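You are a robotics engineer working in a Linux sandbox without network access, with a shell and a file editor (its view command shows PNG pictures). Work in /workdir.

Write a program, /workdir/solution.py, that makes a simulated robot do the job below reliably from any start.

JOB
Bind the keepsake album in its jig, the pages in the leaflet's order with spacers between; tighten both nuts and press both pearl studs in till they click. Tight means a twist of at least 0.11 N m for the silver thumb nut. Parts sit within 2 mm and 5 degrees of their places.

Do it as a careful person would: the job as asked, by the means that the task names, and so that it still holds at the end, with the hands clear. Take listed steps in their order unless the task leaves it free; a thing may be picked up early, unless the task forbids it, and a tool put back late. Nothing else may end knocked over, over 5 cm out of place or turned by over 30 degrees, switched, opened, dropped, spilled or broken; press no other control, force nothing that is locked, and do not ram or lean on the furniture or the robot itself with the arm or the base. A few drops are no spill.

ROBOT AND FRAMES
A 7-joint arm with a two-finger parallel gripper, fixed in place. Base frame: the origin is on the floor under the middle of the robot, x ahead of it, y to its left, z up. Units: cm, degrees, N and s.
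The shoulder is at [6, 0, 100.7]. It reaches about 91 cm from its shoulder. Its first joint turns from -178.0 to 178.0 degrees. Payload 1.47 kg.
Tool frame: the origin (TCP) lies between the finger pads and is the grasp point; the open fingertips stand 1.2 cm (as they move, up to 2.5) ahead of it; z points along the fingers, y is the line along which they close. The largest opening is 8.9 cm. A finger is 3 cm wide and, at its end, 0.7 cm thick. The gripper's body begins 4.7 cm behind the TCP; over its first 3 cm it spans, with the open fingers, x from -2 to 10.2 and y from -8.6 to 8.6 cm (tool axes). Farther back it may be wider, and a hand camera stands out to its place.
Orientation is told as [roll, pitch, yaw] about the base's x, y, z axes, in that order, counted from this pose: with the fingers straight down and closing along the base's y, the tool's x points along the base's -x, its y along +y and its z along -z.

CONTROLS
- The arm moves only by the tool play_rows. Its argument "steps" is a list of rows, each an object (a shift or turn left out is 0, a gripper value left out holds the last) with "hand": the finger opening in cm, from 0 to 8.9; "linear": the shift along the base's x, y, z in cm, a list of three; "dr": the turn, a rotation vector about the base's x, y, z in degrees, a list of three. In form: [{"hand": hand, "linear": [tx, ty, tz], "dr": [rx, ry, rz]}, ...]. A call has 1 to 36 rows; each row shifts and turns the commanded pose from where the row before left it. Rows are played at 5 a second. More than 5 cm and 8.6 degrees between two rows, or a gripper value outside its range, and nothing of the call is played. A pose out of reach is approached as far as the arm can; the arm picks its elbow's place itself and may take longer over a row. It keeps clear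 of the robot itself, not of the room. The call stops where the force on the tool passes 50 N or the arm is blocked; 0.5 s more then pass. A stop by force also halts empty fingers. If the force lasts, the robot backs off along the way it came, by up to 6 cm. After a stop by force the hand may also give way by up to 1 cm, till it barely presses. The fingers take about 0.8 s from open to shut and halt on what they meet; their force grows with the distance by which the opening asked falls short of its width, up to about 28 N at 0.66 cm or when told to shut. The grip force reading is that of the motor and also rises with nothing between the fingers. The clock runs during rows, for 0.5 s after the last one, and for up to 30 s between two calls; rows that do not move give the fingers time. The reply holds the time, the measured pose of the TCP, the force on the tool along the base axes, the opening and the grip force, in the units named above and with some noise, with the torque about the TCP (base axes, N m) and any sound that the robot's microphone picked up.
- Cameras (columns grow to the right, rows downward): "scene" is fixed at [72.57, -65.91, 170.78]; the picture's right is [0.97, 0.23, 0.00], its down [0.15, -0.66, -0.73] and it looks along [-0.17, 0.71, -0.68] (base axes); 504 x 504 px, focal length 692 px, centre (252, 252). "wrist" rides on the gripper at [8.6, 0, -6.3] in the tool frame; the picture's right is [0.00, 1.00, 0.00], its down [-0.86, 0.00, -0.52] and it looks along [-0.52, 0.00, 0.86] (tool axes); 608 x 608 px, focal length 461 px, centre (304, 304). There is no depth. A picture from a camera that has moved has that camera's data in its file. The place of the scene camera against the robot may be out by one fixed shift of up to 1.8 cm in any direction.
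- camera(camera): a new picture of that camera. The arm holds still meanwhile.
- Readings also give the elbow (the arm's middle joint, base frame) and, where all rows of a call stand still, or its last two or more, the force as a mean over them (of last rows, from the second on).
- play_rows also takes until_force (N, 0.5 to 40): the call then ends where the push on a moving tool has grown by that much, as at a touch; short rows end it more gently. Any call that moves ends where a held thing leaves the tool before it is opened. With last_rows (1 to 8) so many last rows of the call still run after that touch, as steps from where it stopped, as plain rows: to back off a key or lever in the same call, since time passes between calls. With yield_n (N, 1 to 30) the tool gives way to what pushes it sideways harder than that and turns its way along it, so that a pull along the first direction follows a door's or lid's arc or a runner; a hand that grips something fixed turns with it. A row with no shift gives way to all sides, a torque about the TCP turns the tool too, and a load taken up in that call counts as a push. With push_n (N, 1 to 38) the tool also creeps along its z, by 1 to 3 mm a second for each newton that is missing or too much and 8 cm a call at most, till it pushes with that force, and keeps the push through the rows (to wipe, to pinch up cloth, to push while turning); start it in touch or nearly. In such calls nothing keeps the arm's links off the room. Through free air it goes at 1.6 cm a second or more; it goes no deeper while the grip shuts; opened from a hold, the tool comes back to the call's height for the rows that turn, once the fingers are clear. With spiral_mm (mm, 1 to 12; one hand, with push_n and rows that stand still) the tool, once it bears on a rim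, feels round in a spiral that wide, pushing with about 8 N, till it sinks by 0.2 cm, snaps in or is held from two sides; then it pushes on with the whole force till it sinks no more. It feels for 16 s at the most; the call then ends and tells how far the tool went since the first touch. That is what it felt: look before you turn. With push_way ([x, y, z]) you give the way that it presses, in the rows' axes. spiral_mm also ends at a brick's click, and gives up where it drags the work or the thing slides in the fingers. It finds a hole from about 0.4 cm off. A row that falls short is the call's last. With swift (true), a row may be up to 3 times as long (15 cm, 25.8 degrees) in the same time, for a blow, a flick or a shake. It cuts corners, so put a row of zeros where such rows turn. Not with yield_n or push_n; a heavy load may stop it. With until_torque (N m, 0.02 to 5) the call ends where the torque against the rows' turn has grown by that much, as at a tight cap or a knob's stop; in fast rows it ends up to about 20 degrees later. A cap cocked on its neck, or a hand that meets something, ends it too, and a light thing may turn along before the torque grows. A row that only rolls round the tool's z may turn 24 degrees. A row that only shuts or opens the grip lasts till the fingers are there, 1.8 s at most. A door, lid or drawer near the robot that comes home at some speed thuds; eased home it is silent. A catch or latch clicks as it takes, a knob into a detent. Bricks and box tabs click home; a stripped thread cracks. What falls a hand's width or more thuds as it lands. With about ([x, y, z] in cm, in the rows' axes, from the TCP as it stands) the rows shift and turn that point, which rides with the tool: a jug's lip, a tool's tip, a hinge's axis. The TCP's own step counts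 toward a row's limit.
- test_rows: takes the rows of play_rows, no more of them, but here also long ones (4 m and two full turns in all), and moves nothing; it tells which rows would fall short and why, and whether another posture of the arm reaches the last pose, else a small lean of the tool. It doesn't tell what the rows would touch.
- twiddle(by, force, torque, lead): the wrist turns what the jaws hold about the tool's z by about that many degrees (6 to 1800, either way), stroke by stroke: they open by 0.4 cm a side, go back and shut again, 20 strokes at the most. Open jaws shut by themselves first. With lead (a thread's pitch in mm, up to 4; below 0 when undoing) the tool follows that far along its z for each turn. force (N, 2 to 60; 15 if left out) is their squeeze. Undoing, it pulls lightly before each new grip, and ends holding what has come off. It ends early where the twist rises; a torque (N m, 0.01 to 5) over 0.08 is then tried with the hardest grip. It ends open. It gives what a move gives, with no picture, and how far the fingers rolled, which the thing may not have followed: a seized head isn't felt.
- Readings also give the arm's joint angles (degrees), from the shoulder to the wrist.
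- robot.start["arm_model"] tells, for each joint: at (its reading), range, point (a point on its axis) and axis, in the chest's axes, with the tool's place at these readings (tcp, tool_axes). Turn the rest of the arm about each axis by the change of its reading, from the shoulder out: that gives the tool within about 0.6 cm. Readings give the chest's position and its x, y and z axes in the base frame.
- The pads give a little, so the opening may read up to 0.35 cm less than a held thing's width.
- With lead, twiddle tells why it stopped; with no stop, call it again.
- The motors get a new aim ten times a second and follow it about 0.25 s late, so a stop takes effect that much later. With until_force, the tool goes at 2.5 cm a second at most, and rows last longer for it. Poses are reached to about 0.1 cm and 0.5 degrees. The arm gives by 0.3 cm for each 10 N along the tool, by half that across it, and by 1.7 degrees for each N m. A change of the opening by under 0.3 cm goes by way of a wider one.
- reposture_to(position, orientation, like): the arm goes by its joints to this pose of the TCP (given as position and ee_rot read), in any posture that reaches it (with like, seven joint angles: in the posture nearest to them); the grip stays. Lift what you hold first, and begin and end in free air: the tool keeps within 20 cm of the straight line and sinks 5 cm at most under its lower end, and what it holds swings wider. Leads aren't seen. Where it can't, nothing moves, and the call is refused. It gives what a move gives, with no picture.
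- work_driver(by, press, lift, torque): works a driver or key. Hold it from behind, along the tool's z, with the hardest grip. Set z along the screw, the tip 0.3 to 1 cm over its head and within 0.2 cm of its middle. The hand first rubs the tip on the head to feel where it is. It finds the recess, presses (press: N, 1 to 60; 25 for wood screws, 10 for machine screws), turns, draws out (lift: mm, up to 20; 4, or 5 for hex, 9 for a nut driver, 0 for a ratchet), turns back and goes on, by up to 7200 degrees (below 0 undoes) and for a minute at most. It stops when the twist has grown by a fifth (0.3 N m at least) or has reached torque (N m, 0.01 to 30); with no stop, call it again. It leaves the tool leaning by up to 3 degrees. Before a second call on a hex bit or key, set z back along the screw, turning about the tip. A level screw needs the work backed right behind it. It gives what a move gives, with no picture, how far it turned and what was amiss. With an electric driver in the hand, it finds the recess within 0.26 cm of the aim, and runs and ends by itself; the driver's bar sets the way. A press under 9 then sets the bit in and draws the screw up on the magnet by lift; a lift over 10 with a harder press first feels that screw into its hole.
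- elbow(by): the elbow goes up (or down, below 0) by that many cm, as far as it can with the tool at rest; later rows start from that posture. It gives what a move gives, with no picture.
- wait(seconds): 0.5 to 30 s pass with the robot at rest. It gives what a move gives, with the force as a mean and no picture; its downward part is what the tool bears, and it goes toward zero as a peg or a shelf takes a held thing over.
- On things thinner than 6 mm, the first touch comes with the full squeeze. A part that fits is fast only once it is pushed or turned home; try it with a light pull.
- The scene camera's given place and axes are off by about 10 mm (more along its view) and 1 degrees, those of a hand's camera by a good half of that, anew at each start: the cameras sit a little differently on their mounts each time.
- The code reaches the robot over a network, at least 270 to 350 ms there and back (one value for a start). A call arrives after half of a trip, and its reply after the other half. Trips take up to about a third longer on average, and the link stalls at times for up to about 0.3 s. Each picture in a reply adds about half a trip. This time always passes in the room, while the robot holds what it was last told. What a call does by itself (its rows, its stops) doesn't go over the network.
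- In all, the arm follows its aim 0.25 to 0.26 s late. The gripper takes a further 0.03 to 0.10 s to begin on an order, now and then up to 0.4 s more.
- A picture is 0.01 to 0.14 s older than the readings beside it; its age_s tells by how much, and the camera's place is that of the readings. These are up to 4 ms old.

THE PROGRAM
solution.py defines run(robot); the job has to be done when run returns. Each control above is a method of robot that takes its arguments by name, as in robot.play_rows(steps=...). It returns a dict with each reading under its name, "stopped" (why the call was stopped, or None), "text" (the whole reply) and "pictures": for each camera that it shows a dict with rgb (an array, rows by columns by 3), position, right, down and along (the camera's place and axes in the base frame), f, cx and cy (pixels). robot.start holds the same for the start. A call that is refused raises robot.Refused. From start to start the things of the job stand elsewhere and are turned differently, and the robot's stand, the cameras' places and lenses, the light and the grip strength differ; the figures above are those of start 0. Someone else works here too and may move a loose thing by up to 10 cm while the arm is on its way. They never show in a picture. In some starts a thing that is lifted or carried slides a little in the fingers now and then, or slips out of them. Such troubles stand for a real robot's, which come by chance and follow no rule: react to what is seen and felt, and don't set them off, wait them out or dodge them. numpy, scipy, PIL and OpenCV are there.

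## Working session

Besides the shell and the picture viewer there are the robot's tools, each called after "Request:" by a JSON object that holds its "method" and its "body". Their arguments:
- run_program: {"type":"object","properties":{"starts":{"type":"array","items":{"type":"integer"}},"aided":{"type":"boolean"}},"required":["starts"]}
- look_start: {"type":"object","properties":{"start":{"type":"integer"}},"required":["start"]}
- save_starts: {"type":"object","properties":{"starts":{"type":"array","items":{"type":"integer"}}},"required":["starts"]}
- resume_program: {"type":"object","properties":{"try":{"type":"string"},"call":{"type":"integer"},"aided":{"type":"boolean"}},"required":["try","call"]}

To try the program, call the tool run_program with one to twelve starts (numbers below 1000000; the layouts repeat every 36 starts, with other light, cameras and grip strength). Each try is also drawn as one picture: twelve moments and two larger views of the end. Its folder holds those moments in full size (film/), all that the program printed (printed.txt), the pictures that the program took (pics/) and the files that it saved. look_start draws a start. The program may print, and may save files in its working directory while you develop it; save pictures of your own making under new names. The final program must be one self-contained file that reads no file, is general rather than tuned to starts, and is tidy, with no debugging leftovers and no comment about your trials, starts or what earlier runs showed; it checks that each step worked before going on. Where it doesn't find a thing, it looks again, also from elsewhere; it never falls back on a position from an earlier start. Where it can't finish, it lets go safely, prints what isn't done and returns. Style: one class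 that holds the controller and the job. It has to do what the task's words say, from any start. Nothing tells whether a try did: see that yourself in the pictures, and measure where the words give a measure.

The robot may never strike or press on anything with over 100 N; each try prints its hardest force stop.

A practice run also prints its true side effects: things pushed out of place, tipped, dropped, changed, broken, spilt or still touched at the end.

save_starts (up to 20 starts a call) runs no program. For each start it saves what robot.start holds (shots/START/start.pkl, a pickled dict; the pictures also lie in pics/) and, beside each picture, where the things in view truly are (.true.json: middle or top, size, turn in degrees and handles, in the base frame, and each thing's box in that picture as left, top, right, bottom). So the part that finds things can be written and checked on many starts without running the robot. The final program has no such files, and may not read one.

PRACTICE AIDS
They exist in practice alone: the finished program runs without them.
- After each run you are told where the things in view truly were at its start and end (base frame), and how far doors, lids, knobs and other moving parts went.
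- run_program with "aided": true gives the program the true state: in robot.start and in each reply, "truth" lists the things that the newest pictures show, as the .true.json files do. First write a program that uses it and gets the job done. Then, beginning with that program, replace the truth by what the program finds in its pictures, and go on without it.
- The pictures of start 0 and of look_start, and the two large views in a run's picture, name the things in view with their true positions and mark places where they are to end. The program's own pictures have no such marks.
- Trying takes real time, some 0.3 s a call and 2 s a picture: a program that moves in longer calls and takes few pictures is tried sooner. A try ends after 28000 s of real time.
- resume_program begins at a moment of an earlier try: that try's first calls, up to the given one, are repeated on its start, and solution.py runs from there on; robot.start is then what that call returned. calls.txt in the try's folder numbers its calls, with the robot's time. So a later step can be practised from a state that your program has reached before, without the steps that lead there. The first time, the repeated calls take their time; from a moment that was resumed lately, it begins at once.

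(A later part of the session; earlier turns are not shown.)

View /workdir/v/m.png

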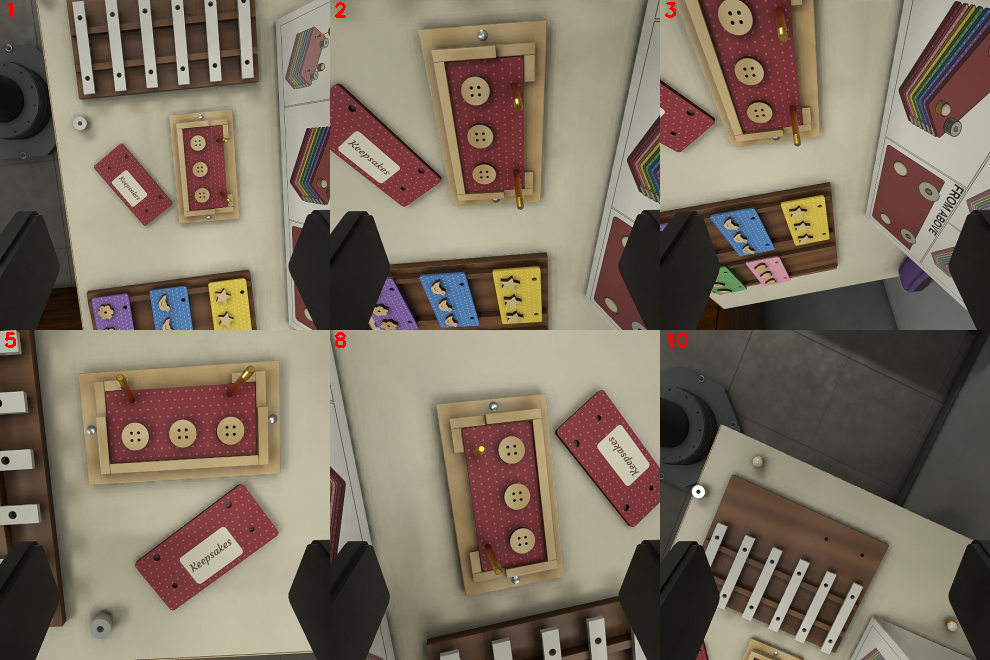

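```bash
cd /workdir; ls; wc -l src/*.py; cat build.sh; cat src/00_head.py src/01_const.py src/10_arm.py src/15_room.py
```

```text
JJ.pkl
__pycache__
base.py
build.sh
cal.py
col.py
dev.py
drop.py
e1.py
ed.py
fing.py
j1.py
last.sh
main.py
main_old.py
mont.py
pics
runs
shots
solution.py
src
st.sh
start0
t1.py
t10.py
t11.py
t12.py
t13.py
t14.py
t15.py
t16.py
t17.py
t18.py
t19.py
t2.py
t20.py
t21.py
t22.py
t23.py
t24.py
t25.py
t26.py
t3.py
t4.py
t5.py
t6.py
t7.py
t8.py
t9.py
tab.py
tab2.py
truth.py
v
whole.py
  103 src/00_head.py
   91 src/01_const.py
  116 src/10_arm.py
   94 src/15_room.py
   72 src/20_cam.py
   97 src/30_cal.py
  160 src/35_plates.py
  135 src/38_rounds.py
  124 src/40_stock.py
  347 src/45_pick.py
  258 src/60_job.py
   50 src/70_run.py
 1647 total
#!/bin/bash
cd /workdir; cat src/*.py > main.py
"""Binds the keepsake album: spacers and pages onto the posts, the cover, two nuts, two studs.

Lengths are in cm and angles in degrees. Poses are 4 x 4 matrices in the base frame. The frame of
a flat part lies in the middle of its upper face, with x along it and y toward its post holes.
The frame of a nut or a stud lies in the middle of its cylinder, with z up through its top.
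"""
import re
from contextlib import suppress
from itertools import chain, islice, product
from types import SimpleNamespace as Record

import cv2
import numpy as np
from scipy.ndimage import gaussian_filter1d
from scipy.optimize import least_squares, linear_sum_assignment
from scipy.spatial.transform import Rotation

X, Y, Z = np.eye(3)
CUBE = np.array(list(product((-1.0, 1.0), repeat=3)))


def pose(axes=np.eye(3), place=(0, 0, 0)):
    matrix = np.eye(4)
    matrix[:3, :3], matrix[:3, 3] = axes, place
    return matrix


def shift(x=0, y=0, z=0):
    return pose(place=(x, y, z))


def turn(vector):
    """The rotation matrix of a rotation vector."""
    return cv2.Rodrigues(np.radians(np.asarray(vector, float)))[0]


def turn_between(axes, goal):
    return Rotation.from_matrix(goal[:3, :3] @ axes[:3, :3].T).as_rotvec(degrees=True)


def nudge(frame, step):
    """The frame after a turn (step[:3]) and a shift (step[3:]) in its own axes."""
    return frame @ pose(turn(step[:3]), step[3:6])


def carry(frame, points):
    return np.asarray(points, float) @ frame[:3, :3].T + frame[:3, 3]


def local(frame, points):
    return (np.asarray(points, float) - frame[:3, 3]) @ frame[:3, :3]


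def moved(frame, vector):
    return pose(frame[:3, :3], frame[:3, 3] + vector)


def length(vector):
    return np.linalg.norm(vector, axis=-1)


def unit(vector):
    return vector / np.maximum(length(vector), 1e-9)[..., None]


def bearing(vector):
    return np.degrees(np.arctan2(vector[..., 1], vector[..., 0]))


def angle(one, other):
    return np.degrees(np.arccos(np.clip(np.sum(unit(one) * unit(other), -1), -1, 1)))


def swing(start, goal):
    """The shortest rotation vector that takes one direction to another."""
    return unit(np.cross(start, goal)) * angle(start, goal)


def lattice(*axes):
    return np.array(list(product(*axes)), float)


def box(frame, *spans):
    """A box, as a pose whose axes are its half edges. A single number spans both ways."""
    spans = np.array([span if np.ndim(span) else (-span, span) for span in spans], float)
    return frame @ pose(np.diag(np.ptp(spans, axis=1) / 2), spans.mean(1))


def corners(solid):
    return carry(solid, CUBE)


def gap(ones, others):
    """The least gap between two lists of boxes, by their separating axes; below 0 they overlap."""
    one, other = (np.swapaxes(np.array(boxes)[:, :3], 1, 2) for boxes in (ones, others))
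    one, other = np.broadcast_arrays(one[:, None], other[None])
    edges = np.concatenate([one[..., :3, :], other[..., :3, :]], -2)
    crossed = np.cross(one[..., :3, None, :], other[..., None, :3, :]).reshape(*one.shape[:2], 9, 3)
    axes = unit(np.concatenate([edges, crossed + (0, 0, 1e-7)], -2))
    apart = abs(axes @ (one - other)[..., 3, :, None])[..., 0]
    return (apart - abs(axes @ np.swapaxes(edges, -1, -2)).sum(-1)).max(-1).min()


# The robot.
DOWN = np.diag([-1.0, 1.0, -1.0])
SHOULDER = np.array([6.0, 0.0, 100.7])
UPPER_ARM, FOREARM, WRIST_OFFSET, HAND_LENGTH = 29.77, 35.12, 7.6, 24.7
FOREARM_SKEW, FOLDED_SPAN = 12.75, 17.0
CAMERA_MOUNT = pose(np.array([[0, 1, 0], [-0.856, 0, -0.517], [-0.517, 0, 0.856]]).T,
                    (8.64, 0, -6.35))
WIDE_OPEN, FINGER_HALF_WIDTH = 8.9, 1.48
USUAL_TABLE_HEIGHT = 75.0
HOME = {"position": [40, 22, 106], "orientation": [0, 0, -45], "like": [33, -5, 0, 105, 0, 75, -100]}
STRAIGHT = {"position": [58, 34, 122], "orientation": [70, 0, -57], "like": [33, 0, 0, 110, 0, 0, -90]}

# The kit. Colours are log R/G and log B/G.
PAGE_LENGTH, PAGE_WIDTH, ORNAMENT = 11.0, 5.2, 0.4
POST_X, POST_Y, POST_TOP, BACK_COVER_TOP = 3.6, 1.9, 5.7, 1.0
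SPINE_TOP, FORE_EDGE_TOP = 4.79, 5.07
POST_PROUD, NUT_LEAD, NUT_TORQUE, TIGHT_ENOUGH = 0.83, 0.8, 0.17, 0.135
STUD_X, STUD_Y = 3.9, -0.9
BUTTON_X, BUTTON_Y, BUTTON_RADIUS, BUTTON_EYE = 3.5, -0.7, 1.05, 0.26
TABLE_COLOUR, BROWN, WHITE = (0.05, -0.15), (0.32, -0.3), (0.03, -0.05)
PAGE_COLOURS = {"pink": (0.32, 0.03), "yellow": (0.14, -0.87), "green": (-0.35, -0.47),
                "blue": (-0.36, 0.26), "purple": (0.28, 0.37)}
FACE_GRID = lattice(np.linspace(-0.45, 0.45, 15), np.linspace(-0.4, 0.4, 9), (0,))


def plate(name, colour, size, holes=(), relief=0.0, rails=()):
    """A flat kind of thing; its holes come in mirrored pairs, each as x, y and radius.

    Its outline has points on the upper edges, the way out of the plate at each, and the number of
    the side that each lies on; the holes are side 4.
    """
    half, rows = np.array(size) / 2, []
    holes = [(side * x, y, radius) for x, y, radius in holes for side in (-1, 1)]
    for side, (along, out) in enumerate(((X, Y), (X, -Y), (Y, X), (Y, -X))):
        rows += [(*(share * along * (half - 0.35) + out * half), *out, side)
                 for share in np.linspace(-1, 1, 24 if side < 2 else 12)]
    for (x, y, radius), yaw in product(holes, range(0, 360, 30)):
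        rows.append((*((x, y, 0) + radius * turn(Z * yaw)[0]), *-turn(Z * yaw)[0], 4))
    rows = np.array(rows)
    return Record(name=name, flat=True, colour=np.array(colour), size=2 * half, width=size[1],
                  spans=(half[0], half[1], (-size[2], relief)), rails=rails, holes=holes,
                  outline=rows[:, :3], outward=rows[:, 3:6], sides=rows[:, 6].astype(int))


def turned(name, profile, rims, brass=(0, 0)):
    """A round kind of thing, by its profile and its sharp rims, each as radius and height.

    Its skin has points on the surface with their normals; it is brass between two heights.
    """
    profile, rows = np.array(profile, float), []
    for low, high in zip(profile, profile[1:]):
        count = int(length(high - low) / 0.1) + 1
        rows += [(*(low + (high - low) * (k + 0.5) / count), *unit(high - low)[::-1] * (1, -1)) for k in range(count)]
    rows, radius = np.array(rows), profile[:, 0].max()
    spokes = np.array([turn(Z * yaw)[0] for yaw in range(0, 360, 8)])
    return Record(name=name, flat=False, width=2 * radius, profile=profile, meridian=rows, brass=brass,
                  spans=(radius, radius, (profile[0, 1], profile[-1, 1])),
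                  rims=np.concatenate([r * spokes + z * Z for r, z in rims]),
                  skin=np.concatenate([r * spokes[::4] + z * Z for r, z, _, _ in rows[::2]]))


PAGES = [plate(name + " page", colour, (PAGE_LENGTH, PAGE_WIDTH, 0.2), [(POST_X, POST_Y, 0.29)], ORNAMENT)
         for name, colour in PAGE_COLOURS.items()]
COVER = plate("front cover", (0.9, 0.04), (PAGE_LENGTH, PAGE_WIDTH, 0.4),
              [(POST_X, POST_Y, 0.29), (STUD_X, STUD_Y, 0.22)])
SPACER = plate("spacer", WHITE, (PAGE_LENGTH, 1.4, 0.4), [(POST_X, 0, 0.29)])
NUT = turned("thumb nut", [(0, -0.65), (0.53, -0.65), (0.53, -0.45), (0.87, -0.45), (0.87, 0.45), (0, 0.45)],
             [(0.87, 0.45), (0.87, -0.45), (0.25, 0.45), (0.53, -0.65), (0.25, -0.65)])
POST = turned("post", [(0, -0.7), (0.24, -0.7), (0.24, -0.07), (0.18, 0), (0, 0)], [(0.18, 0)])
STUD = turned("pearl stud", [(0, -0.75), (0.18, -0.75), (0.18, -0.35), (0.75, -0.35), (0.75, 0.35), (0.67, 0.35),
                             (0.6, 0.52), (0.45, 0.65), (0.25, 0.72), (0, 0.75)],
              [(0.72, 0.35), (0.72, -0.35), (0.17, -0.72)], brass=(-1, 0.36))
PAGE_REST = plate("page rest", BROWN, (25.0, 23.6, 0.8), rails=(-11.2, -2.35, 2.35, 11.2))
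SPACER_REST = plate("spacer rest", BROWN, (17.8, 23.6, 0.8), rails=(0.8, 5.2))
RAIL = plate("rail", BROWN, (8.0, 2.8, 0.8))
LEAFLET = plate("leaflet", WHITE, (42.0, 29.7, 0.0))
LEAFLET_SLOPE, LEAFLET_FOOT = 59.5, 1.0

# Where to look for parts, as x and y from the jig and the camera's distance.
SURVEY = ((-22, -4, 38), (-26, 14, 34), (0, -3, 34), (28, -3, 40), (42, 6, 40))
HOOK_PULL, FORK_OPENING, FORK_SKEW = 3.5, 8.6, 47
BESIDE = (0, 0.36)
PROBES = (((0, 0), (0, 0), (0.12, 0), (-0.12, 0)), ((0, 0), (0, 0.12), (0, -0.12), (0.22, 0), (-0.22, 0)),
          ((0.12, 0.12), (-0.12, -0.12), (0.12, -0.12), (-0.12, 0.12)))
MAP_HALF, MAP_SCALE = (60, 40), 2


class Unfinished(Exception):
    """A step of the job cannot be done."""




class AlbumBinder:
    """The controller of the arm and its hand camera, and the job that they do."""

    def __init__(self, robot):
        self.robot = robot
        self.reading = self.tool = self.aim = None
        self.mount = CAMERA_MOUNT
        self.tint = np.zeros(3, np.float32)
        self.jig = self.album = None
        self.table = USUAL_TABLE_HEIGHT
        self.fixtures = {}
        self.tabletop = 0
        self.parts, self.missed, self.failed_pinches = [], [], []
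        self.held = self.rest_home = None
        self.clicks = 0
        self.note(robot.start)

    # ---------------------------------------------------------------- the arm

    def note(self, reply, aim=None):
        """Keeps a reply's readings, and the commanded pose as long as the arm follows it."""
        self.reading = reply
        self.listen(reply)
        axes = Rotation.from_euler("xyz", reply["ee_rot"], degrees=True).as_matrix()
        self.tool = pose(axes @ DOWN, reply["position"])
        follows = (aim is not None and not reply["stopped"]
                   and length(aim[:3, 3] - self.tool[:3, 3]) < 0.5
                   and length(turn_between(aim, self.tool)) < 1.2)
        self.aim = aim if follows else self.tool
        return reply

    def listen(self, reply):
        """Counts the clicks that the microphone picks up."""
        self.clicks += any(word in str(reply.get("heard")) for word in ("snap", "click"))
        return reply

    def play(self, path, hand=None, step=4.0, rest=1, **options):
        """Goes through the poses in straight lines and returns why it stopped, if it did."""
        rows, last = [], self.aim
        for goal in path:
            way, rotation = goal[:3, 3] - last[:3, 3], turn_between(last, goal)
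            count = int(max(1, np.ceil(length(way) / step), np.ceil(length(rotation) / 8.4)))
            rows += [({"linear": list(way / count), "dr": list(rotation / count)},
                      pose(turn(rotation * k / count) @ last[:3, :3], last[:3, 3] + way * k / count))
                     for k in range(1, count + 1)]
            last = goal
        rows += [({}, last) for _ in range(rest)]
        if hand is not None:
            rows[0][0]["hand"] = float(hand)
        for first in range(0, len(rows), 36):
            steps, aims = zip(*rows[first:first + 36])
            if self.note(self.robot.play_rows(steps=list(steps), **options), aims[-1])["stopped"]:
                break
        return self.reading["stopped"]

    def set_hand(self, opening):
        self.play([], hand=opening, rest=3)

    def go_home(self):
        """Takes up a sound posture high over the table, if need be by way of the arm held out straight."""
        for way in ([HOME], [STRAIGHT, HOME], [{**STRAIGHT, "like": self.reading["joint angles"]}, STRAIGHT, HOME]):
            with suppress(self.robot.Refused):
                for posture in way:
                    self.note(self.robot.reposture_to(**posture))
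                return

    def twisted(self):
        """Whether the shoulder or the wrist has flipped over, which leaves little room to their stops."""
        joints = self.reading["joint angles"]
        return abs(joints[2]) > 110 or joints[5] < -20

    def mind_elbow(self):
        """Raises the elbow where it has sagged aside, since that winds the shoulder toward its stop."""
        if abs(self.reading["joint angles"][2]) > 30:
            self.note(self.robot.elbow(by=20))
            self.play([])

    def corrected(self, goal):
        """The pose to command so that the arm's present lag puts the tool at the goal."""
        return pose(turn(turn_between(self.tool, self.aim)) @ goal[:3, :3],
                    goal[:3, 3] + self.aim[:3, 3] - self.tool[:3, 3])

    @staticmethod
    def posture(tool):
        """The arm at this pose: its spare reach, its wrist and forearm, and whether the wrist is at ease.

        The elbow stays up, unless the arm is nearly stretched: then it goes where it reaches farthest.
        """
        along = tool[:3, 2]
        heel = tool[:3, 3] - HAND_LENGTH * along
        forearm = unit(heel - SHOULDER)
        for _ in range(4):
            back = -unit(forearm - (forearm @ along) * along)
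            wrist = heel + WRIST_OFFSET * back
            span = length(wrist - SHOULDER)
            cosine = (span ** 2 + FOREARM ** 2 - UPPER_ARM ** 2) / (2 * span * FOREARM)
            dip = np.degrees(np.arccos(min(cosine, 1))) + FOREARM_SKEW
            line = unit(wrist - SHOULDER)
            forearm = turn(unit(np.cross(Z, line)) * dip) @ line
            spare = UPPER_ARM + FOREARM - span
            if spare < 6:
                break
        twist, bend = angle(np.cross(along, forearm), np.cross(forearm, Z)), angle(forearm, along)
        easy = (twist < 100 and 14 < bend < 150 or spare < 6 and bend < 25) and abs(bearing(-back @ tool[:3, :3])) < 160
        return Record(spare=min(spare, span - FOLDED_SPAN), wrist=wrist, forearm=forearm, easy=easy)

    def reaches(self, tool, spare=0.6):
        arm = self.posture(tool)
        return arm.spare > spare and arm.easy

    @staticmethod
    def tool_axes(yaw, lean=0, roll=0):
        """Fingers down, turned by yaw; a lean swings the fingertips toward the camera's side."""
        return turn(Z * yaw) @ DOWN @ turn(Y * lean) @ turn(X * roll)

    # ---------------------------------------------------------------- keeping clear of things

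    @staticmethod
    def fingertip(opening):
        """How far the fingertips stand ahead of the TCP."""
        return np.sqrt(5.5 ** 2 - (opening / 2 - 0.85) ** 2) - 2.98

    def finger_boxes(self, tool, opening, spare=0.0):
        tip, inner = self.fingertip(opening) + spare, opening / 2 - spare
        return [box(tool, FINGER_HALF_WIDTH + spare, (side * inner, side * (inner + thick + 2 * spare)), span)
                for thick, span in ((0.7, (tip - 1.7, tip)), (1.5, (tip - 4, tip - 1.7)), (3, (-4.7, tip - 4)))
                for side in (-1, 1)]

    def hand_boxes(self, tool, opening):
        """The fingers, knuckles, body, its side box, the camera, the wrist and the forearm."""
        arm = self.posture(tool)
        forearm = pose(turn(swing(Z, arm.forearm)), arm.wrist)
        return self.finger_boxes(tool, opening) + [
            box(tool, 2, max(5.3, opening / 2 + 4.2), (-9, -4.7)), box(tool, 3.8, 5.3, (-15, -7.7)),
            box(tool, (-6, -3.5), 2, (-14, -9)), box(tool, (2, 11.5), 2, (-11, -4.7)),
            box(tool, 4.5, (-5.7, 4.5), (-30, -15)), box(forearm, 4.5, 4.5, (-25, 4.5))]

    def obstacles(self, skip=None):
        solids = [solid for group in self.fixtures.values() for solid in group]
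        return solids + [box(part.frame, *part.kind.spans) for part in self.parts
                         if part is not skip and part is not self.held]

    def clearance(self, tool, opening, obstacles):
        """The least gap between the obstacles and the hand with what it holds."""
        load = [box(tool @ self.held.grip, *self.held.kind.spans)] if self.held else []
        return gap(self.hand_boxes(tool, opening) + load, obstacles)

    @staticmethod
    def sweep(start, goal):
        """Close poses from one to another; the camera swings round by the side away from the robot."""
        def numbers(tool):
            tilt, azimuth = swing(-Z, tool[:3, 2]), bearing(tool[:3, 3] - SHOULDER)
            return np.r_[tool[:3, 3], tilt, azimuth - (azimuth - bearing(turn(-tilt) @ -tool[:3, 0])) % 360]

        first, last = numbers(start), numbers(goal)
        change = last - first
        count = int(max(length(change[:3]) / 3, (length(change[3:6]) + abs(change[6])) / 8)) + 1
        return [pose(turn(step[3:6]) @ turn(Z * step[6]) @ DOWN, step[:3])
                for step in np.linspace(first, last, count + 1)[1:]]

    def route(self, goal, opening):
        """A clear way to the pose: straight, or else raised and drawn in toward the robot."""
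        def withdrawn(tool, height, inward):
            toward = unit((SHOULDER - tool[:3, 3]) * (1, 1, 0))
            return moved(tool, inward * toward + max(0, self.table + height - tool[2, 3]) * Z)

        obstacles = self.obstacles()
        margin = min(1.5, *(self.clearance(end, opening, obstacles) - 0.1 for end in (self.aim, goal)))
        ways = [[withdrawn(self.aim, height, first), withdrawn(goal, height, last)]
                for height, first, last in product((0, 8, 12, 17, 25), (0, 3, 9, 18), (0, 3, 9, 18))]
        paths = []
        for way in ways:
            stops = [self.aim, *way, goal]
            paths.append([tool for leg in zip(stops, stops[1:]) for tool in self.sweep(*leg)])
        for path in sorted(paths, key=len):
            middle = path[len(path) // 2::-1] + path[len(path) // 2 + 1:]
            if all(self.clearance(tool, opening, obstacles) > margin and self.posture(tool).spare > 0.1
                   for tool in middle):
                return path
        return None

    def follow(self, path, opening=None):
        """Goes along the poses, and tells whether it got to the last one."""
        if path is None or self.play(path, hand=opening, rest=2):
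            return False
        self.mind_elbow()
        return length(path[-1][:3, 3] - self.tool[:3, 3]) < 1 and length(turn_between(path[-1], self.tool)) < 3

    def travel(self, goal, opening=None):
        """Goes to the pose by a clear way, by way of home if the arm is twisted or is held up."""
        widest, load = max(opening or 0, self.reading["opening"]), self.held
        path = self.route(goal, widest)
        if path is None:
            return False
        if not (self.twisted() and len(path) > 2) and self.follow(path, opening):
            return True
        if load and not self.holding():
            return False
        self.withdraw()
        return (not load or self.holding()) and self.follow(self.route(goal, widest), opening)

    def withdraw(self):
        """Rises, draws in toward the robot and goes home."""
        inward = (SHOULDER - self.tool[:3, 3]) * (1, 1, 0)
        raised = moved(self.tool, unit(inward) * np.clip(length(inward) - 45, 0, 30)
                       + max(0, self.table + 22 - self.tool[2, 3]) * Z)
        self.follow(self.route(raised, self.reading["opening"]) or [moved(self.tool, 4 * Z), raised])
        self.go_home()
```

```bash
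cd /workdir; cat src/20_cam.py src/30_cal.py
```

```text
    # ---------------------------------------------------------------- pictures

    def view_of(self, picture, camera=None):
        """A picture with its camera's pose and its colours as log R/G, log B/G and log G."""
        if camera is None:
            axes = np.array([picture[key] for key in ("right", "down", "along")]).T
            camera = pose(axes, picture["position"])
        rgb = np.asarray(picture["rgb"], np.float32)
        red, green, blue = cv2.split(np.log(cv2.GaussianBlur(rgb, (0, 0), 0.7) + 4))
        return Record(rgb=rgb, colour=np.dstack([red - green, blue - green, green]) - self.tint,
                      camera=camera, focal=picture["f"], tool=self.tool,
                      centre=np.array([picture["cx"], picture["cy"]]) - 0.5,
                      clear=np.ones(rgb.shape[:2], np.float32))

    def snap(self):
        return self.hand_view(self.listen(self.robot.camera(camera="wrist"))["pictures"]["wrist"])

    def hand_view(self, picture):
        view = self.view_of(picture, self.tool @ self.mount)
        for solid in self.finger_boxes(self.tool, self.reading["opening"], 0.08):
            self.blank(view, view.clear, solid)
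        return view

    def blank(self, view, image, solid):
        """Clears the part of an image that a box covers."""
        pixels = np.clip(self.project(view, corners(solid)), -1e5, 1e5)
        cv2.fillConvexPoly(image, cv2.convexHull(pixels.round().astype(np.int32)), 0)

    @staticmethod
    def project(view, points):
        seen = local(view.camera, points)
        return view.focal * seen[..., :2] / np.maximum(seen[..., 2:], 0.1) + view.centre

    @staticmethod
    def flatten(view, image, frame, half, scale):
        """The image as it lies on the frame's xy plane; columns run along x and rows along y."""
        lens = np.array([[view.focal, 0, view.centre[0]], [0, view.focal, view.centre[1]], [0, 0, 1]])
        grid = np.array([[1 / scale, 0, -half[0]], [0, 1 / scale, -half[1]], [0, 0, 1]])
        warp = lens @ (np.linalg.inv(view.camera) @ frame)[:3, [0, 1, 3]] @ grid
        size = (round(2 * half[0] * scale) + 1, round(2 * half[1] * scale) + 1)
        return cv2.warpPerspective(image, warp, size, flags=cv2.INTER_LINEAR | cv2.WARP_INVERSE_MAP)

    def looking(self, target, distance, axes, pixel=(0, -40)):
        """The tool pose with these axes that shows the target that far from the picture's middle."""
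        ray = axes @ self.mount[:3, :3] @ unit(np.array([*pixel, 460.0]))
        return pose(axes, target - distance * ray - axes @ self.mount[:3, 3])

    def match(self, view, image, frame, half, shape, reach, yaws, scale=3):
        """Correlates a shape with an image on a plane; returns the peaks as (score, pose).

        shape(x, y) gives the expected value and the weight of each point within reach of it.
        """
        flat = self.flatten(view, image, frame, half, scale)
        size = int(reach * scale)
        y, x = np.mgrid[-size:size + 1, -size:size + 1] / scale
        best, best_yaw = np.zeros_like(flat), np.zeros_like(flat)
        for yaw in yaws:
            cos, sin = np.cos(np.radians(yaw)), np.sin(np.radians(yaw))
            value, weight = (a.astype(np.float32) for a in shape(cos * x + sin * y, cos * y - sin * x))
            value, weight = cv2.GaussianBlur(value, (0, 0), 0.7), weight / weight.sum()
            value -= (value * weight).sum()
            mean, square, joint = (cv2.filter2D(a, -1, b, borderType=cv2.BORDER_CONSTANT) for a, b in
                                   ((flat, weight), (flat * flat, weight), (flat, value * weight)))
            score = joint / np.sqrt((square - mean ** 2 + 0.02) * (value ** 2 * weight).sum())
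            best_yaw[score > best] = yaw
            best = np.maximum(best, score)
        peaks = np.argwhere((best == cv2.dilate(best, np.ones((2 * scale + 1,) * 2))) & (best > 0.3))
        found = [(best[row, column], nudge(frame, (0, 0, best_yaw[row, column],
                                                   column / scale - half[0], row / scale - half[1], 0)))
                 for row, column in peaks]
        return sorted(found, key=lambda peak: -peak[0])

    # ---------------------------------------------------------------- the jig and the camera

    def spot_jig(self, view):
        """The rough pose of the red back cover with its three buttons, or None."""
        def back_cover(x, y):
            button = np.hypot(np.minimum(abs(x), abs(abs(x) - BUTTON_X)), y - BUTTON_Y) < BUTTON_RADIUS
            card = (abs(x) < PAGE_LENGTH / 2) & (abs(y) < PAGE_WIDTH / 2)
            return card & ~button, (abs(x) < 6.3) & (abs(y) < 3.4)

        redness = view.colour[..., 0] + 1.2 * np.minimum(view.colour[..., 1] + 0.1, 0)
        found = self.match(view, np.clip((redness - 0.3) / 0.4, 0, 1), shift(40, 0, self.table + 0.5),
                           (55, 85), back_cover, 7.5, range(0, 360, 8))
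        return found[0][1] if found and found[0][0] > 0.63 else None

    def button_eyes(self, view, buttons):
        """The buttons' thread holes near this pose: their places in that frame and their pixels."""
        scale, half = 25, (6, 3)
        flat = cv2.GaussianBlur(self.flatten(view, view.rgb[..., :2].mean(2), buttons, half, scale), (0, 0), 1)
        disc = cv2.getStructuringElement(cv2.MORPH_ELLIPSE, (9, 9))
        dark = cv2.morphologyEx(flat, cv2.MORPH_BLACKHAT, disc)
        corners = lattice((-1, 1), (-1, 1)) * BUTTON_EYE
        fours = np.min([np.roll(dark, (corner * scale).round().astype(int), (0, 1))
                        for corner in corners], 0)
        grid = np.dstack(np.mgrid[:dark.shape[0], :dark.shape[1]][::-1]) / scale - half
        places, pixels = [], []
        for middle in lattice((-BUTTON_X, 0, BUTTON_X), (BUTTON_Y,)):
            near = fours * (length(grid - middle) < 1.7)
            for corner in corners if near.max() > 10 else ():
                eye = grid.reshape(-1, 2)[near.argmax()] + corner
                for _ in range(3):
                    patch = length(grid - eye) < 0.2
                    eye = np.average(grid[patch], 0, np.maximum(dark[patch] - 0.3 * dark[patch].max(), 1e-6))
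                places.append((*(middle + corner), 0))
                pixels.append(self.project(view, carry(buttons, (*eye, 0))))
        return np.reshape(places, (-1, 3)), np.reshape(pixels, (-1, 2))

    def adjust(self, views, buttons):
        """Fits the camera's mount and the buttons' pose to the views; returns the pose and misses."""
        eyes = [self.button_eyes(view, buttons) for view in views]
        mount = self.mount

        def misses(step):
            self.mount = nudge(mount, step[:6])
            for view in views:
                view.camera = view.tool @ self.mount
            frame = nudge(buttons, (0, 0, *step[6:]))
            return np.concatenate([(self.project(view, carry(frame, places)) - pixels).ravel()
                                   for view, (places, pixels) in zip(views, eyes)] + [0.3 * step[:6]])

        step = least_squares(misses, np.zeros(10), loss="cauchy", f_scale=1.0).x
        return nudge(buttons, (0, 0, *step[6:])), abs(misses(step)[:-6])

    def calibrate(self, buttons):
        """Looks at the buttons from many sides to find the camera's true mount and the jig."""
        yaw, views = bearing(buttons[:3, 0]), []
        for side, lean, roll, pixel in ((0, 0, 0, (0, -50)), (0, 28, 0, (-100, 60)),
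                                        (0, -15, -10, (-100, -160)), (-55, 15, 0, (130, -120)),
                                        (-90, 25, 0, (0, -120)), (-125, 10, 0, (-130, -120)),
                                        (-180, 0, 0, (0, -50)), (-180, 25, -10, (0, 50))):
            tool = self.looking(buttons[:3, 3], 20.5, self.tool_axes(yaw + side, lean, roll), pixel)
            if self.reaches(tool) and self.follow([tool]):
                views.append(self.snap())
        for _ in range(3):
            buttons, misses = self.adjust(views, buttons)
        if (misses < 1).sum() < 90:
            self.mount = CAMERA_MOUNT
            return False
        self.jig = self.album = buttons @ shift(z=-BACK_COVER_TOP - ORNAMENT)
        self.table = self.jig[2, 3]
        ring = carry(self.jig, lattice(np.linspace(-7, 7, 30), (-8, -7, -6, 6, 7), (0,)))
        seen = np.concatenate([self.sample(view, view.colour, ring)[self.shown(view, ring)] for view in views])
        self.tint[:2] = np.median(seen[seen[:, 2] <= np.median(seen[:, 2]), :2], 0) - TABLE_COLOUR
        self.fixtures = {"table": [box(self.jig, 100, 100, (-5, 0))],
                         "jig": [box(self.jig, 7.6, 4.1, (0, 0.6)), box(self.jig, 6.3, 3.4, (0, 1.5))]}
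        self.note_album(self.jig)
        return True

    def note_album(self, frame):
        """Keeps the album's place; it has some play in the jig."""
        self.album = pose(turn(Z * bearing(frame[:3, 0])), (*frame[:2, 3], self.table))
        self.fixtures["posts"] = [box(self.album @ shift(x, POST_Y), 0.22, 0.22, (0, POST_TOP))
                                  for x in (-POST_X, POST_X)]

    def find_jig(self):
        """Finds the jig with the scene camera or from above, then exactly with the hand camera."""
        seen = self.spot_jig(self.view_of(self.robot.start["pictures"]["scene"]))
        self.go_home()
        sweep = [SHOULDER * (1, 1, 0) + 58 * turn(Z * side) @ X + self.table * Z for side in (30, 0, 60, -30)]
        for spot in ([] if seen is None else [seen[:3, 3]]) + sweep:
            tool = self.looking(spot, 35, self.tool_axes(bearing(spot - SHOULDER) - 80, 25))
            if self.follow([tool], WIDE_OPEN):
                seen = self.spot_jig(self.snap())
                if seen is not None and self.calibrate(seen):
                    return
                self.go_home()
        raise Unfinished("the jig was not found")
```

```bash
cd /workdir; cat src/35_plates.py src/38_rounds.py
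```

```text
    # ---------------------------------------------------------------- finding flat things

    @staticmethod
    def likeness(colours, colour, spread=0.2):
        return np.exp(-np.sum(((colours[..., :len(colour)] - colour) / spread) ** 2, -1)).astype(np.float32)

    def sample(self, view, image, points):
        pixels = self.project(view, points).astype(np.float32)
        values = cv2.remap(image, pixels.reshape(-1, pixels.shape[-2], 2), None, cv2.INTER_LINEAR)
        return values.reshape(pixels.shape[:-1] + image.shape[2:])

    def shown(self, view, points):
        """Which of the points lie in the picture, clear of the fingers."""
        return self.sample(view, view.clear, points) > 0.99

    def face_colour(self, view, kind, frame):
        """The colour that the plate's face has in this picture."""
        points = carry(frame, FACE_GRID * kind.size)
        colours = self.sample(view, view.colour, points)
        weights = self.likeness(colours, kind.colour) * self.shown(view, points)
        return np.median(colours[weights >= 0.5 * weights.max()], 0)

    def plate_edges(self, view, kind, frame, reach):
        """Searches across the outline for the plate's edges, each seen as a plane through the camera.

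        Where a side face shows, the edge may be anywhere on it: that is its slack, in pixels.
        """
        eye, white = view.camera[:3, 3], tuple(kind.colour) == WHITE
        rays = local(frame, eye) - kind.outline
        facing = np.maximum(np.sum(unit(rays) * kind.outward, 1), 0) * ((kind.sides < 4) | (not white))
        points = kind.outline - np.outer(facing > 0, Z * kind.size[2] * (0.5 if white else 1))
        slack = facing * kind.size[2] * view.focal / length(rays) * (0.5 if white else 0.15)
        stride = length(frame[:3, 3] - eye) / view.focal / 2
        span, count = max(4, round(0.25 / stride)), round(reach / stride)
        offsets = np.arange(-count - span, count + span + 1) * stride
        lines = carry(frame, points[:, None] + kind.outward[:, None] * offsets[:, None])
        colours = self.sample(view, view.colour, lines)
        like = self.likeness(colours, self.face_colour(view, kind, frame)[:2], 0.11 if white else 0.22)
        weights = (like + 1e-6) * np.exp(3 * colours[..., 2]) * (offsets < 0)
        light = np.average(colours[..., 2], 1, weights)[:, None]
        like *= np.exp(-((colours[..., 2] - light) / (0.25 if white else 1.2)) ** 2)
        total, offsets = np.cumsum(like, 1), offsets[span:-span]
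        drop = (2 * total[:, span:-span] - total[:, :-2 * span] - total[:, 2 * span:]) / span
        slope = length(gaussian_filter1d(self.sample(view, view.rgb, lines), 1.5, 1, order=1))[:, span:-span]
        best = (np.maximum(drop, 0) ** 2 * slope * np.exp(-0.7 * (offsets / reach) ** 2)).argmax(1)
        near = slope ** 4 * (abs(np.arange(len(offsets)) - best[:, None]) <= 3) + 1e-9
        seen = carry(frame, points + kind.outward * (near @ offsets / near.sum(1))[:, None])
        planes = unit(np.cross(seen - eye, np.cross(Z, kind.outward) @ frame[:3, :3].T))
        found = drop[np.arange(len(points)), best] > 0.25
        usable = self.shown(view, lines[:, span:-span:2]).all(1) & ((facing == 0) | (kind.sides < 4))
        return [column[usable] for column in (points, planes, 0 * points + eye, kind.sides, slack, found)]

    def fit(self, views, kind, frame, reaches=(1.0, 0.6, 0.3, 0.15), stiffness=(0.1, 0.1, 0, 0, 0, 0)):
        """Fits a plate's pose to its edges, held to the guess by a stiffness for each turn and shift.

        Returns the pose and its support: the share of the outline that fits, or 0 if sides are amiss.
        """
        start, spread, pull = frame, 0.0, np.r_[np.maximum(stiffness, 0.01), 1.0 if kind.flat else 30.0]
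        edges = self.plate_edges if kind.flat else self.round_edges
        for reach in reaches:
            points, planes, eyes, sides, slack, found = map(np.concatenate, zip(
                *(edges(view, kind, frame, reach) for view in views)))
            for _ in range(5):
                rays = carry(frame, points) - eyes
                normals = planes * (views[0].focal / length(rays))[:, None]
                misses = np.sum(rays * normals, 1) + spread
                normals = normals @ frame[:3, :3]
                slopes = np.c_[np.radians(np.cross(points, normals)), normals, np.ones(len(points))]
                weights = found / (1 + (misses ** 2 + 9 * slack ** 2) / (0.4 + 3 * reach) ** 2)
                drift = np.r_[turn_between(start, frame) @ start[:3, :3], local(start, frame[:3, 3]), spread]
                step = -np.linalg.solve((slopes.T * weights) @ slopes + np.diag(pull ** 2),
                                        (slopes.T * weights) @ misses + pull ** 2 * drift)
                frame, spread = nudge(frame, step), spread + step[6]
        fitting = found & (abs(misses) < 1.3 + slack)
        shares = [fitting[sides == side].mean() for side in range(5) if (sides == side).sum() > 3]
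        lenient = bool(not kind.flat or kind.rails or fitting[sides == 4].sum() > max(9, 0.75 * (sides == 4).sum()))
        whole = len(shares) >= (4 if kind.flat else 2) and sorted(shares)[lenient] > 0.25 and abs(spread) < 1.5
        self.dbg = (np.round(shares, 2), round(spread, 2))
        return frame, fitting.mean() if whole else 0.0

    def confirm_plate(self, views, kind, guess):
        """The pose of a plate that lies near a guess, turned so that its holes fit, or None."""
        amiss = length(self.face_colour(views[-1], kind, guess)[:2] - kind.colour)
        if amiss > (0.12 if kind is SPACER else 0.22):
            return None
        wide, best, merit = kind.width == PAGE_WIDTH, None, -np.inf
        for tilt in ((0, 0), (20, 0), (-20, 0), (0, 12), (0, -12), (45, 0), (-45, 0)) if wide else ((0, 0),):
            rough = self.fit(views, kind, nudge(guess, (*tilt, 0, 0, 0, 0)), (1.0, 0.6, 0.3))[0]
            for yaw in (0, 180) if wide else (0,):
                frame, share = self.fit(views, kind, nudge(rough, (0, 0, yaw, 0, 0, 0)), (0.3, 0.15))
                contrast = 0 if kind.rails else self.hole_contrast(views[-1], kind, frame)
                if (share > 0.55 and contrast < 0.6 and share - contrast / 2 > merit
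                        and -0.6 < frame[2, 3] - self.table < 8):
                    best, merit = frame, share - contrast / 2
            if merit > 0.8:
                break
        return best

    def spot_plates(self, view, kind, around, radius):
        """The poses of the plates of a kind that a picture shows within a radius of a point."""
        def card(x, y):
            outside = np.maximum(abs(x) - kind.size[0] / 2, abs(y) - kind.size[1] / 2)
            return outside < 0, abs(outside) < 0.9

        image = self.likeness(view.colour, kind.colour, 0.22) * view.clear
        if kind.rails:
            image = 1 - self.likeness(view.colour, TABLE_COLOUR, 0.3)
        elif kind is SPACER:
            whiteness = view.colour[..., 2] + 3 * np.minimum(view.colour[..., 1], 0)
            ridges = cv2.morphologyEx(whiteness, cv2.MORPH_TOPHAT, np.ones((41, 41)))
            image = np.clip(ridges / 0.3, 0, 1) * self.likeness(view.colour, WHITE) * view.clear
        for name in ("leaflet", "jig") if kind is COVER else ("leaflet",):
            self.blank(view, image, self.fixtures[name][0])
        plane = moved(self.jig, np.r_[(around - self.jig[:3, 3])[:2], 0.8 if kind.rails else 1.5])
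        yaws = range(-30, 31, 4) if kind.rails else range(-91, 90, 7)
        peaks = self.match(view, image, plane, (radius, radius), card, length(kind.size) / 2 + 1, yaws)
        found = []
        for _, frame in peaks[:14 if kind is SPACER else 3]:
            if all(length(frame[:3, 3] - other[:3, 3]) > kind.width * 0.7 for other in found):
                frame = self.confirm_plate([view], kind, frame)
                if frame is not None and all(length(frame[:3, 3] - other[:3, 3]) > 1 for other in found):
                    found.append(frame)
        return found

    def hole_contrast(self, view, kind, frame):
        """How much like the plate's face its post holes look, from 0 to 1."""
        points = carry(frame, [(x + dx, y + dy, 0) for x, y, _ in kind.holes[:2]
                               for dx, dy in lattice((-0.12, 0, 0.12), (-0.12, 0, 0.12))])
        like = self.likeness(self.sample(view, view.colour, points), self.face_colour(view, kind, frame), 0.3)
        shown = self.shown(view, points)
        return like[shown].mean() if shown.any() else 0.55

    # ---------------------------------------------------------------- the leaflet

    def spot_leaflet(self, view):
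        """The pose of the white sheet that leans behind the jig, or None."""
        sheet = pose(turn(X * LEAFLET_SLOPE), Z * LEAFLET_FOOT) @ shift(y=LEAFLET.width / 2)
        frames = [self.jig @ pose(turn(Z * yaw), (x, y, 0)) @ sheet
                  for x, y, yaw in lattice(range(-8, 13), range(4, 20), range(-15, 16, 3))]
        blue = view.colour[..., 1] + view.colour[..., 2]
        inside, outside = (np.array([carry(frame, LEAFLET.outline + side * LEAFLET.outward) for frame in frames])
                           for side in (-0.6, 0.6))
        steps = np.clip(self.sample(view, blue, inside) - self.sample(view, blue, outside), -0.15, 0.15)
        best = frames[(steps * self.shown(view, inside) * self.shown(view, outside)).sum(1).argmax()]
        frame, share = self.fit([view], LEAFLET, best, (1.0, 0.6, 0.4))
        return frame if share > 0.5 else None

    def page_order(self, view, sheet):
        """The pages in the order of the leaflet's panels 2 to 6, by the colour of each new page."""
        colours = np.array([kind.colour for kind in PAGES]) - WHITE
        votes = []
        for panel in range(1, 6):
            middle = np.array([-15.0 + 10.0 * (panel % 4), 7.9 - 8.3 * (panel // 4), 0])
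            patch = middle + lattice(np.linspace(-2.6, 2.6, 40), np.linspace(-1.3, 1.3, 20), (0,))
            seen = self.sample(view, view.colour, carry(sheet, patch))[:, :2] - self.face_colour(view, LEAFLET, sheet)[:2]
            seen = seen[length(seen) > 0.2]
            votes.append((angle(seen[:, None], colours) < 22).sum(0))
        panels, pages = linear_sum_assignment(votes, maximize=True)
        return [PAGES[page] for page in pages] if np.array(votes)[panels, pages].min() > 40 else None

    # ---------------------------------------------------------------- finding nuts and studs

    @staticmethod
    def unhidden(kind, points, ray):
        """Which points of a round part its own body leaves in sight along a ray."""
        steps = points[:, None] + np.arange(0.1, 1.9, 0.12)[:, None] * ray
        radii, heights = kind.profile.T
        body = np.interp(steps[..., 2], 0.97 * heights + np.arange(len(heights)) * 1e-4, radii, 0, 0)
        return (length(steps[..., :2]) > body - 0.02).all(1)

    def contour(self, kind, ray):
        """Evenly spread points on a round part's rims and outline as seen along a ray, with normals."""
        radius, height, outward, upward = kind.meridian.T
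        cosine = -upward * ray[2] / np.maximum(outward * length(ray[:2]), 1e-9)
        grazed = np.tile((abs(cosine) < 1) & (outward > 0.1), 2)
        azimuth = np.arctan2(ray[1], ray[0]) + np.outer((-1, 1), np.arccos(np.clip(cosine, -1, 1))).ravel()
        spokes = np.c_[np.cos(azimuth), np.sin(azimuth), 0 * azimuth]
        radius, height, outward, upward = np.tile(kind.meridian, (2, 1)).T[..., None]
        points = np.r_[kind.rims, (radius * spokes + height * Z)[grazed]]
        normals = np.r_[unit(np.cross(np.cross(Z, kind.rims), ray)), (outward * spokes + upward * Z)[grazed]]
        seen = self.unhidden(kind, points, ray)
        points, normals = points[seen], normals[seen]
        crowded = np.tril(length(np.cross(points[:, None] - points, ray)) < 0.07, -1)
        keep = np.ones(len(points), bool)
        for index in np.flatnonzero(crowded.any(1)):
            keep[index] = not (crowded[index] & keep).any()
        return points[keep], normals[keep]

    def round_edges(self, view, kind, frame, reach):
        """Searches across a round part's contour for its edges; returns what plate_edges does."""
        eye = view.camera[:3, 3]
        ray = unit(local(frame, eye))
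        points, normals = self.contour(kind, ray)
        stride = length(frame[:3, 3] - eye) / view.focal / 2
        offsets = np.arange(-round(reach / stride) - 4, round(reach / stride) + 5) * stride
        lines = carry(frame, points[:, None] + normals[:, None] * offsets[:, None])
        slope = length(gaussian_filter1d(np.sqrt(self.sample(view, view.rgb, lines)), 1.2, 1, order=1))
        best = (slope * np.exp(-(offsets / reach) ** 2)).argmax(1)
        near = slope ** 4 * (abs(np.arange(len(offsets)) - best[:, None]) <= 3) + 1e-12
        seen = carry(frame, points + normals * (near @ offsets / near.sum(1))[:, None])
        planes = unit(np.cross(seen - eye, np.cross(ray, normals) @ frame[:3, :3].T))
        sides = (bearing(self.project(view, seen) - self.project(view, frame[:3, 3])) // 90 % 4).astype(int)
        found = slope[np.arange(len(points)), best] > 0.1
        usable = self.shown(view, lines[:, 3:-3]).all(1)
        return [column[usable] for column in (points, planes, 0 * points + eye, sides, 0.0 * sides, found)]

    def round_guesses(self, view, kind, place):
        """Poses of a round part near a place, scored by edges and by brass, the likeliest first."""
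        def pick(image, points):
            pixels = (self.project(view, points)[:, None] + shifts[:, None]).round().astype(int)
            return image[tuple(np.clip(pixels, 0, len(image) - 1).T[::-1])].T

        slopes = cv2.Sobel(view.colour, -1, 1, 0, scale=1 / 8) + 1j * cv2.Sobel(view.colour, -1, 0, 1, scale=1 / 8)
        grain = (slopes ** 2).sum(2) / ((abs(slopes) ** 2).sum(2) + 0.035 ** 2)
        brass = np.clip((-view.colour[..., 1] - 0.45) / 0.3, 0, 1) * view.clear
        scale, ray = view.focal / local(view.camera, place)[2], unit(view.camera[:3, 3] - place)
        shifts, guesses = lattice(*[np.arange(-7, 8) * max(1, round(0.07 * scale))] * 2), []
        for slant in range(0, 181, 12):
            own_ray = turn(Y * slant) @ Z
            rolls = np.linspace(0, 360, int(28 * own_ray[0]) + 1, endpoint=False)
            frames = [pose(turn(ray * roll) @ turn(swing(Z, ray)) @ turn(-Y * slant), place) for roll in rolls]
            points, normals = self.contour(kind, own_ray)
            skin = kind.skin[self.unhidden(kind, kind.skin, own_ray)]
            golden = (skin[:, 2] > kind.brass[0]) & (skin[:, 2] < kind.brass[1])
            points, beside, skin = (np.array([carry(frame, spots) for frame in frames])
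                                    for spots in (points, points + 0.1 * normals, skin))
            across = unit(self.project(view, beside) - self.project(view, points)) @ (1, -1j)
            edges = ((pick(grain, points) * across[:, None] ** 2).real - 0.3) * pick(view.clear, points)
            scores = edges.sum(2) + 40 * np.where(golden, pick(brass, skin) - 0.4, -pick(brass, skin)).mean(2)
            guesses += [(row.max(), moved(frame, view.camera[:3, :2] @ shifts[row.argmax()] / scale))
                        for row, frame in zip(scores, frames)]
        return sorted(guesses, key=lambda guess: -guess[0])

    def bare_table(self, view):
        """Marks the pixels that show the table top."""
        bare = (self.likeness(view.colour, TABLE_COLOUR, 0.05) * view.clear > 0.5) & (view.colour[..., 2] > 4)
        return cv2.morphologyEx(np.uint8(bare), cv2.MORPH_OPEN, np.ones((13, 13)))

    def small_things(self, view, around, radius):
        """The kinds and places of compact silver or brass spots around a point, the plainest first."""
        scale, plane, bare = 10, moved(self.jig, around - self.jig[:3, 3]), self.bare_table(view)
        if not bare.any():
            return []
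        free = cv2.fillConvexPoly(0 * view.clear, cv2.convexHull(cv2.findNonZero(bare)), 1)
        free *= cv2.erode(view.clear, np.ones((5, 5)))
        plates = [box(part.frame, *part.kind.spans) for part in self.parts if part.kind.flat]
        for solid in self.fixtures["leaflet"] + self.fixtures["jig"] + plates if around[2] < self.table + 4 else ():
            self.blank(view, free, solid)
        colour, free = (self.flatten(view, image, plane, (radius, radius), scale) for image in (view.colour, free))
        red, blue, light = cv2.split(colour)
        lines = [cv2.line(np.zeros((31, 31), np.uint8), (k, 0), (30 - k, 30), 1) for k in range(0, 30, 5)]
        lines += [line.T[::-1].copy() for line in lines]
        bluer, yellower, greyer = (
            np.min([cv2.morphologyEx(image, cv2.MORPH_TOPHAT, line) for line in lines], 0) * (free > 0.99)
            for image in (blue, -blue, -red))
        silver = np.clip(np.maximum(bluer - 0.02, greyer - 0.3) / 0.08, 0, 1) * (np.hypot(red, blue) < 0.16)
        brass = (np.clip((yellower - 0.03) / 0.12, 0, 1) * (blue + 0.55 * red < -0.16)
                 * (light > np.median(view.colour[bare > 0, 2]) - 0.75))
        silver, brass = (cv2.GaussianBlur(image, (0, 0), 0.5 * scale) for image in (silver, brass))
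        ground = sum(self.likeness(colour, *tone) for tone in ((TABLE_COLOUR, 0.07), (BROWN, 0.2), (COVER.colour, 0.3)))
        strength = (silver + brass) * (cv2.blur(ground, (45, 45)) > 0.3)
        peaks = np.argwhere((strength == cv2.dilate(strength, np.ones((19, 19)))) & (strength > 0.08))
        return [(STUD if brass[row, column] > 0.045 else NUT,
                 carry(plane, (column / scale - radius, row / scale - radius, 0)))
                for row, column in sorted(peaks, key=lambda peak: -strength[tuple(peak)])]

    def confirm_round(self, views, around):
        """The kind and pose of the nut or stud that two views show near a point, or None."""
        spots = [min((place for _, place in self.small_things(view, around, 5)), default=around,
                     key=lambda place: length(place - around)) for view in views]
        pairs = []
        for kind in (NUT, STUD):
            firsts, seconds = (self.round_guesses(view, kind, spot) for view, spot in zip(views, spots))
            axes = np.array([frame[:3, 2] for _, frame in seconds])
            for score, frame in firsts[:40]:
                other_score, other = seconds[np.argmax(angle(axes, frame[:3, 2]) < 15)]
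                pairs.append((score + other_score, kind, frame, other))
        for score, kind, *frames in sorted(pairs, key=lambda pair: -pair[0])[:3]:
            eyes = np.array([view.camera[:3, 3] for view in views])
            rays = unit(np.array([frame[:3, 3] for frame in frames]) - eyes)
            ranges = np.linalg.lstsq(rays.T * (1, -1), eyes[1] - eyes[0], rcond=None)[0]
            frame = pose(frames[0][:3, :3], (eyes + ranges[:, None] * rays).mean(0))
            frame, share = self.fit(views, kind, frame, (0.25, 0.15, 0.1), (0.1, 0.1, 9, 0, 0, 0))
            if angle(frame[:3, 2], Z) < 26:
                standing = pose(place=carry(frame, 0.4 * Z) - 0.4 * Z)
                standing, other_share = self.fit(views, kind, standing, (0.2, 0.1), (99, 99, 99, 0, 0, 0))
                if other_share > share - 0.15:
                    foot = standing[2, 3] + kind.spans[2][0] - self.table
                    error = min(foot, foot - SPACER_REST.size[2], key=abs)
                    frame = moved(standing, -error * (abs(error) < 0.25) * rays.sum(0) / rays[:, 2].sum())
                    share = other_share
            if score > 15 and share > 0.6 and 0.1 < frame[2, 3] - self.table < 7:
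                return kind, frame
        return None
```

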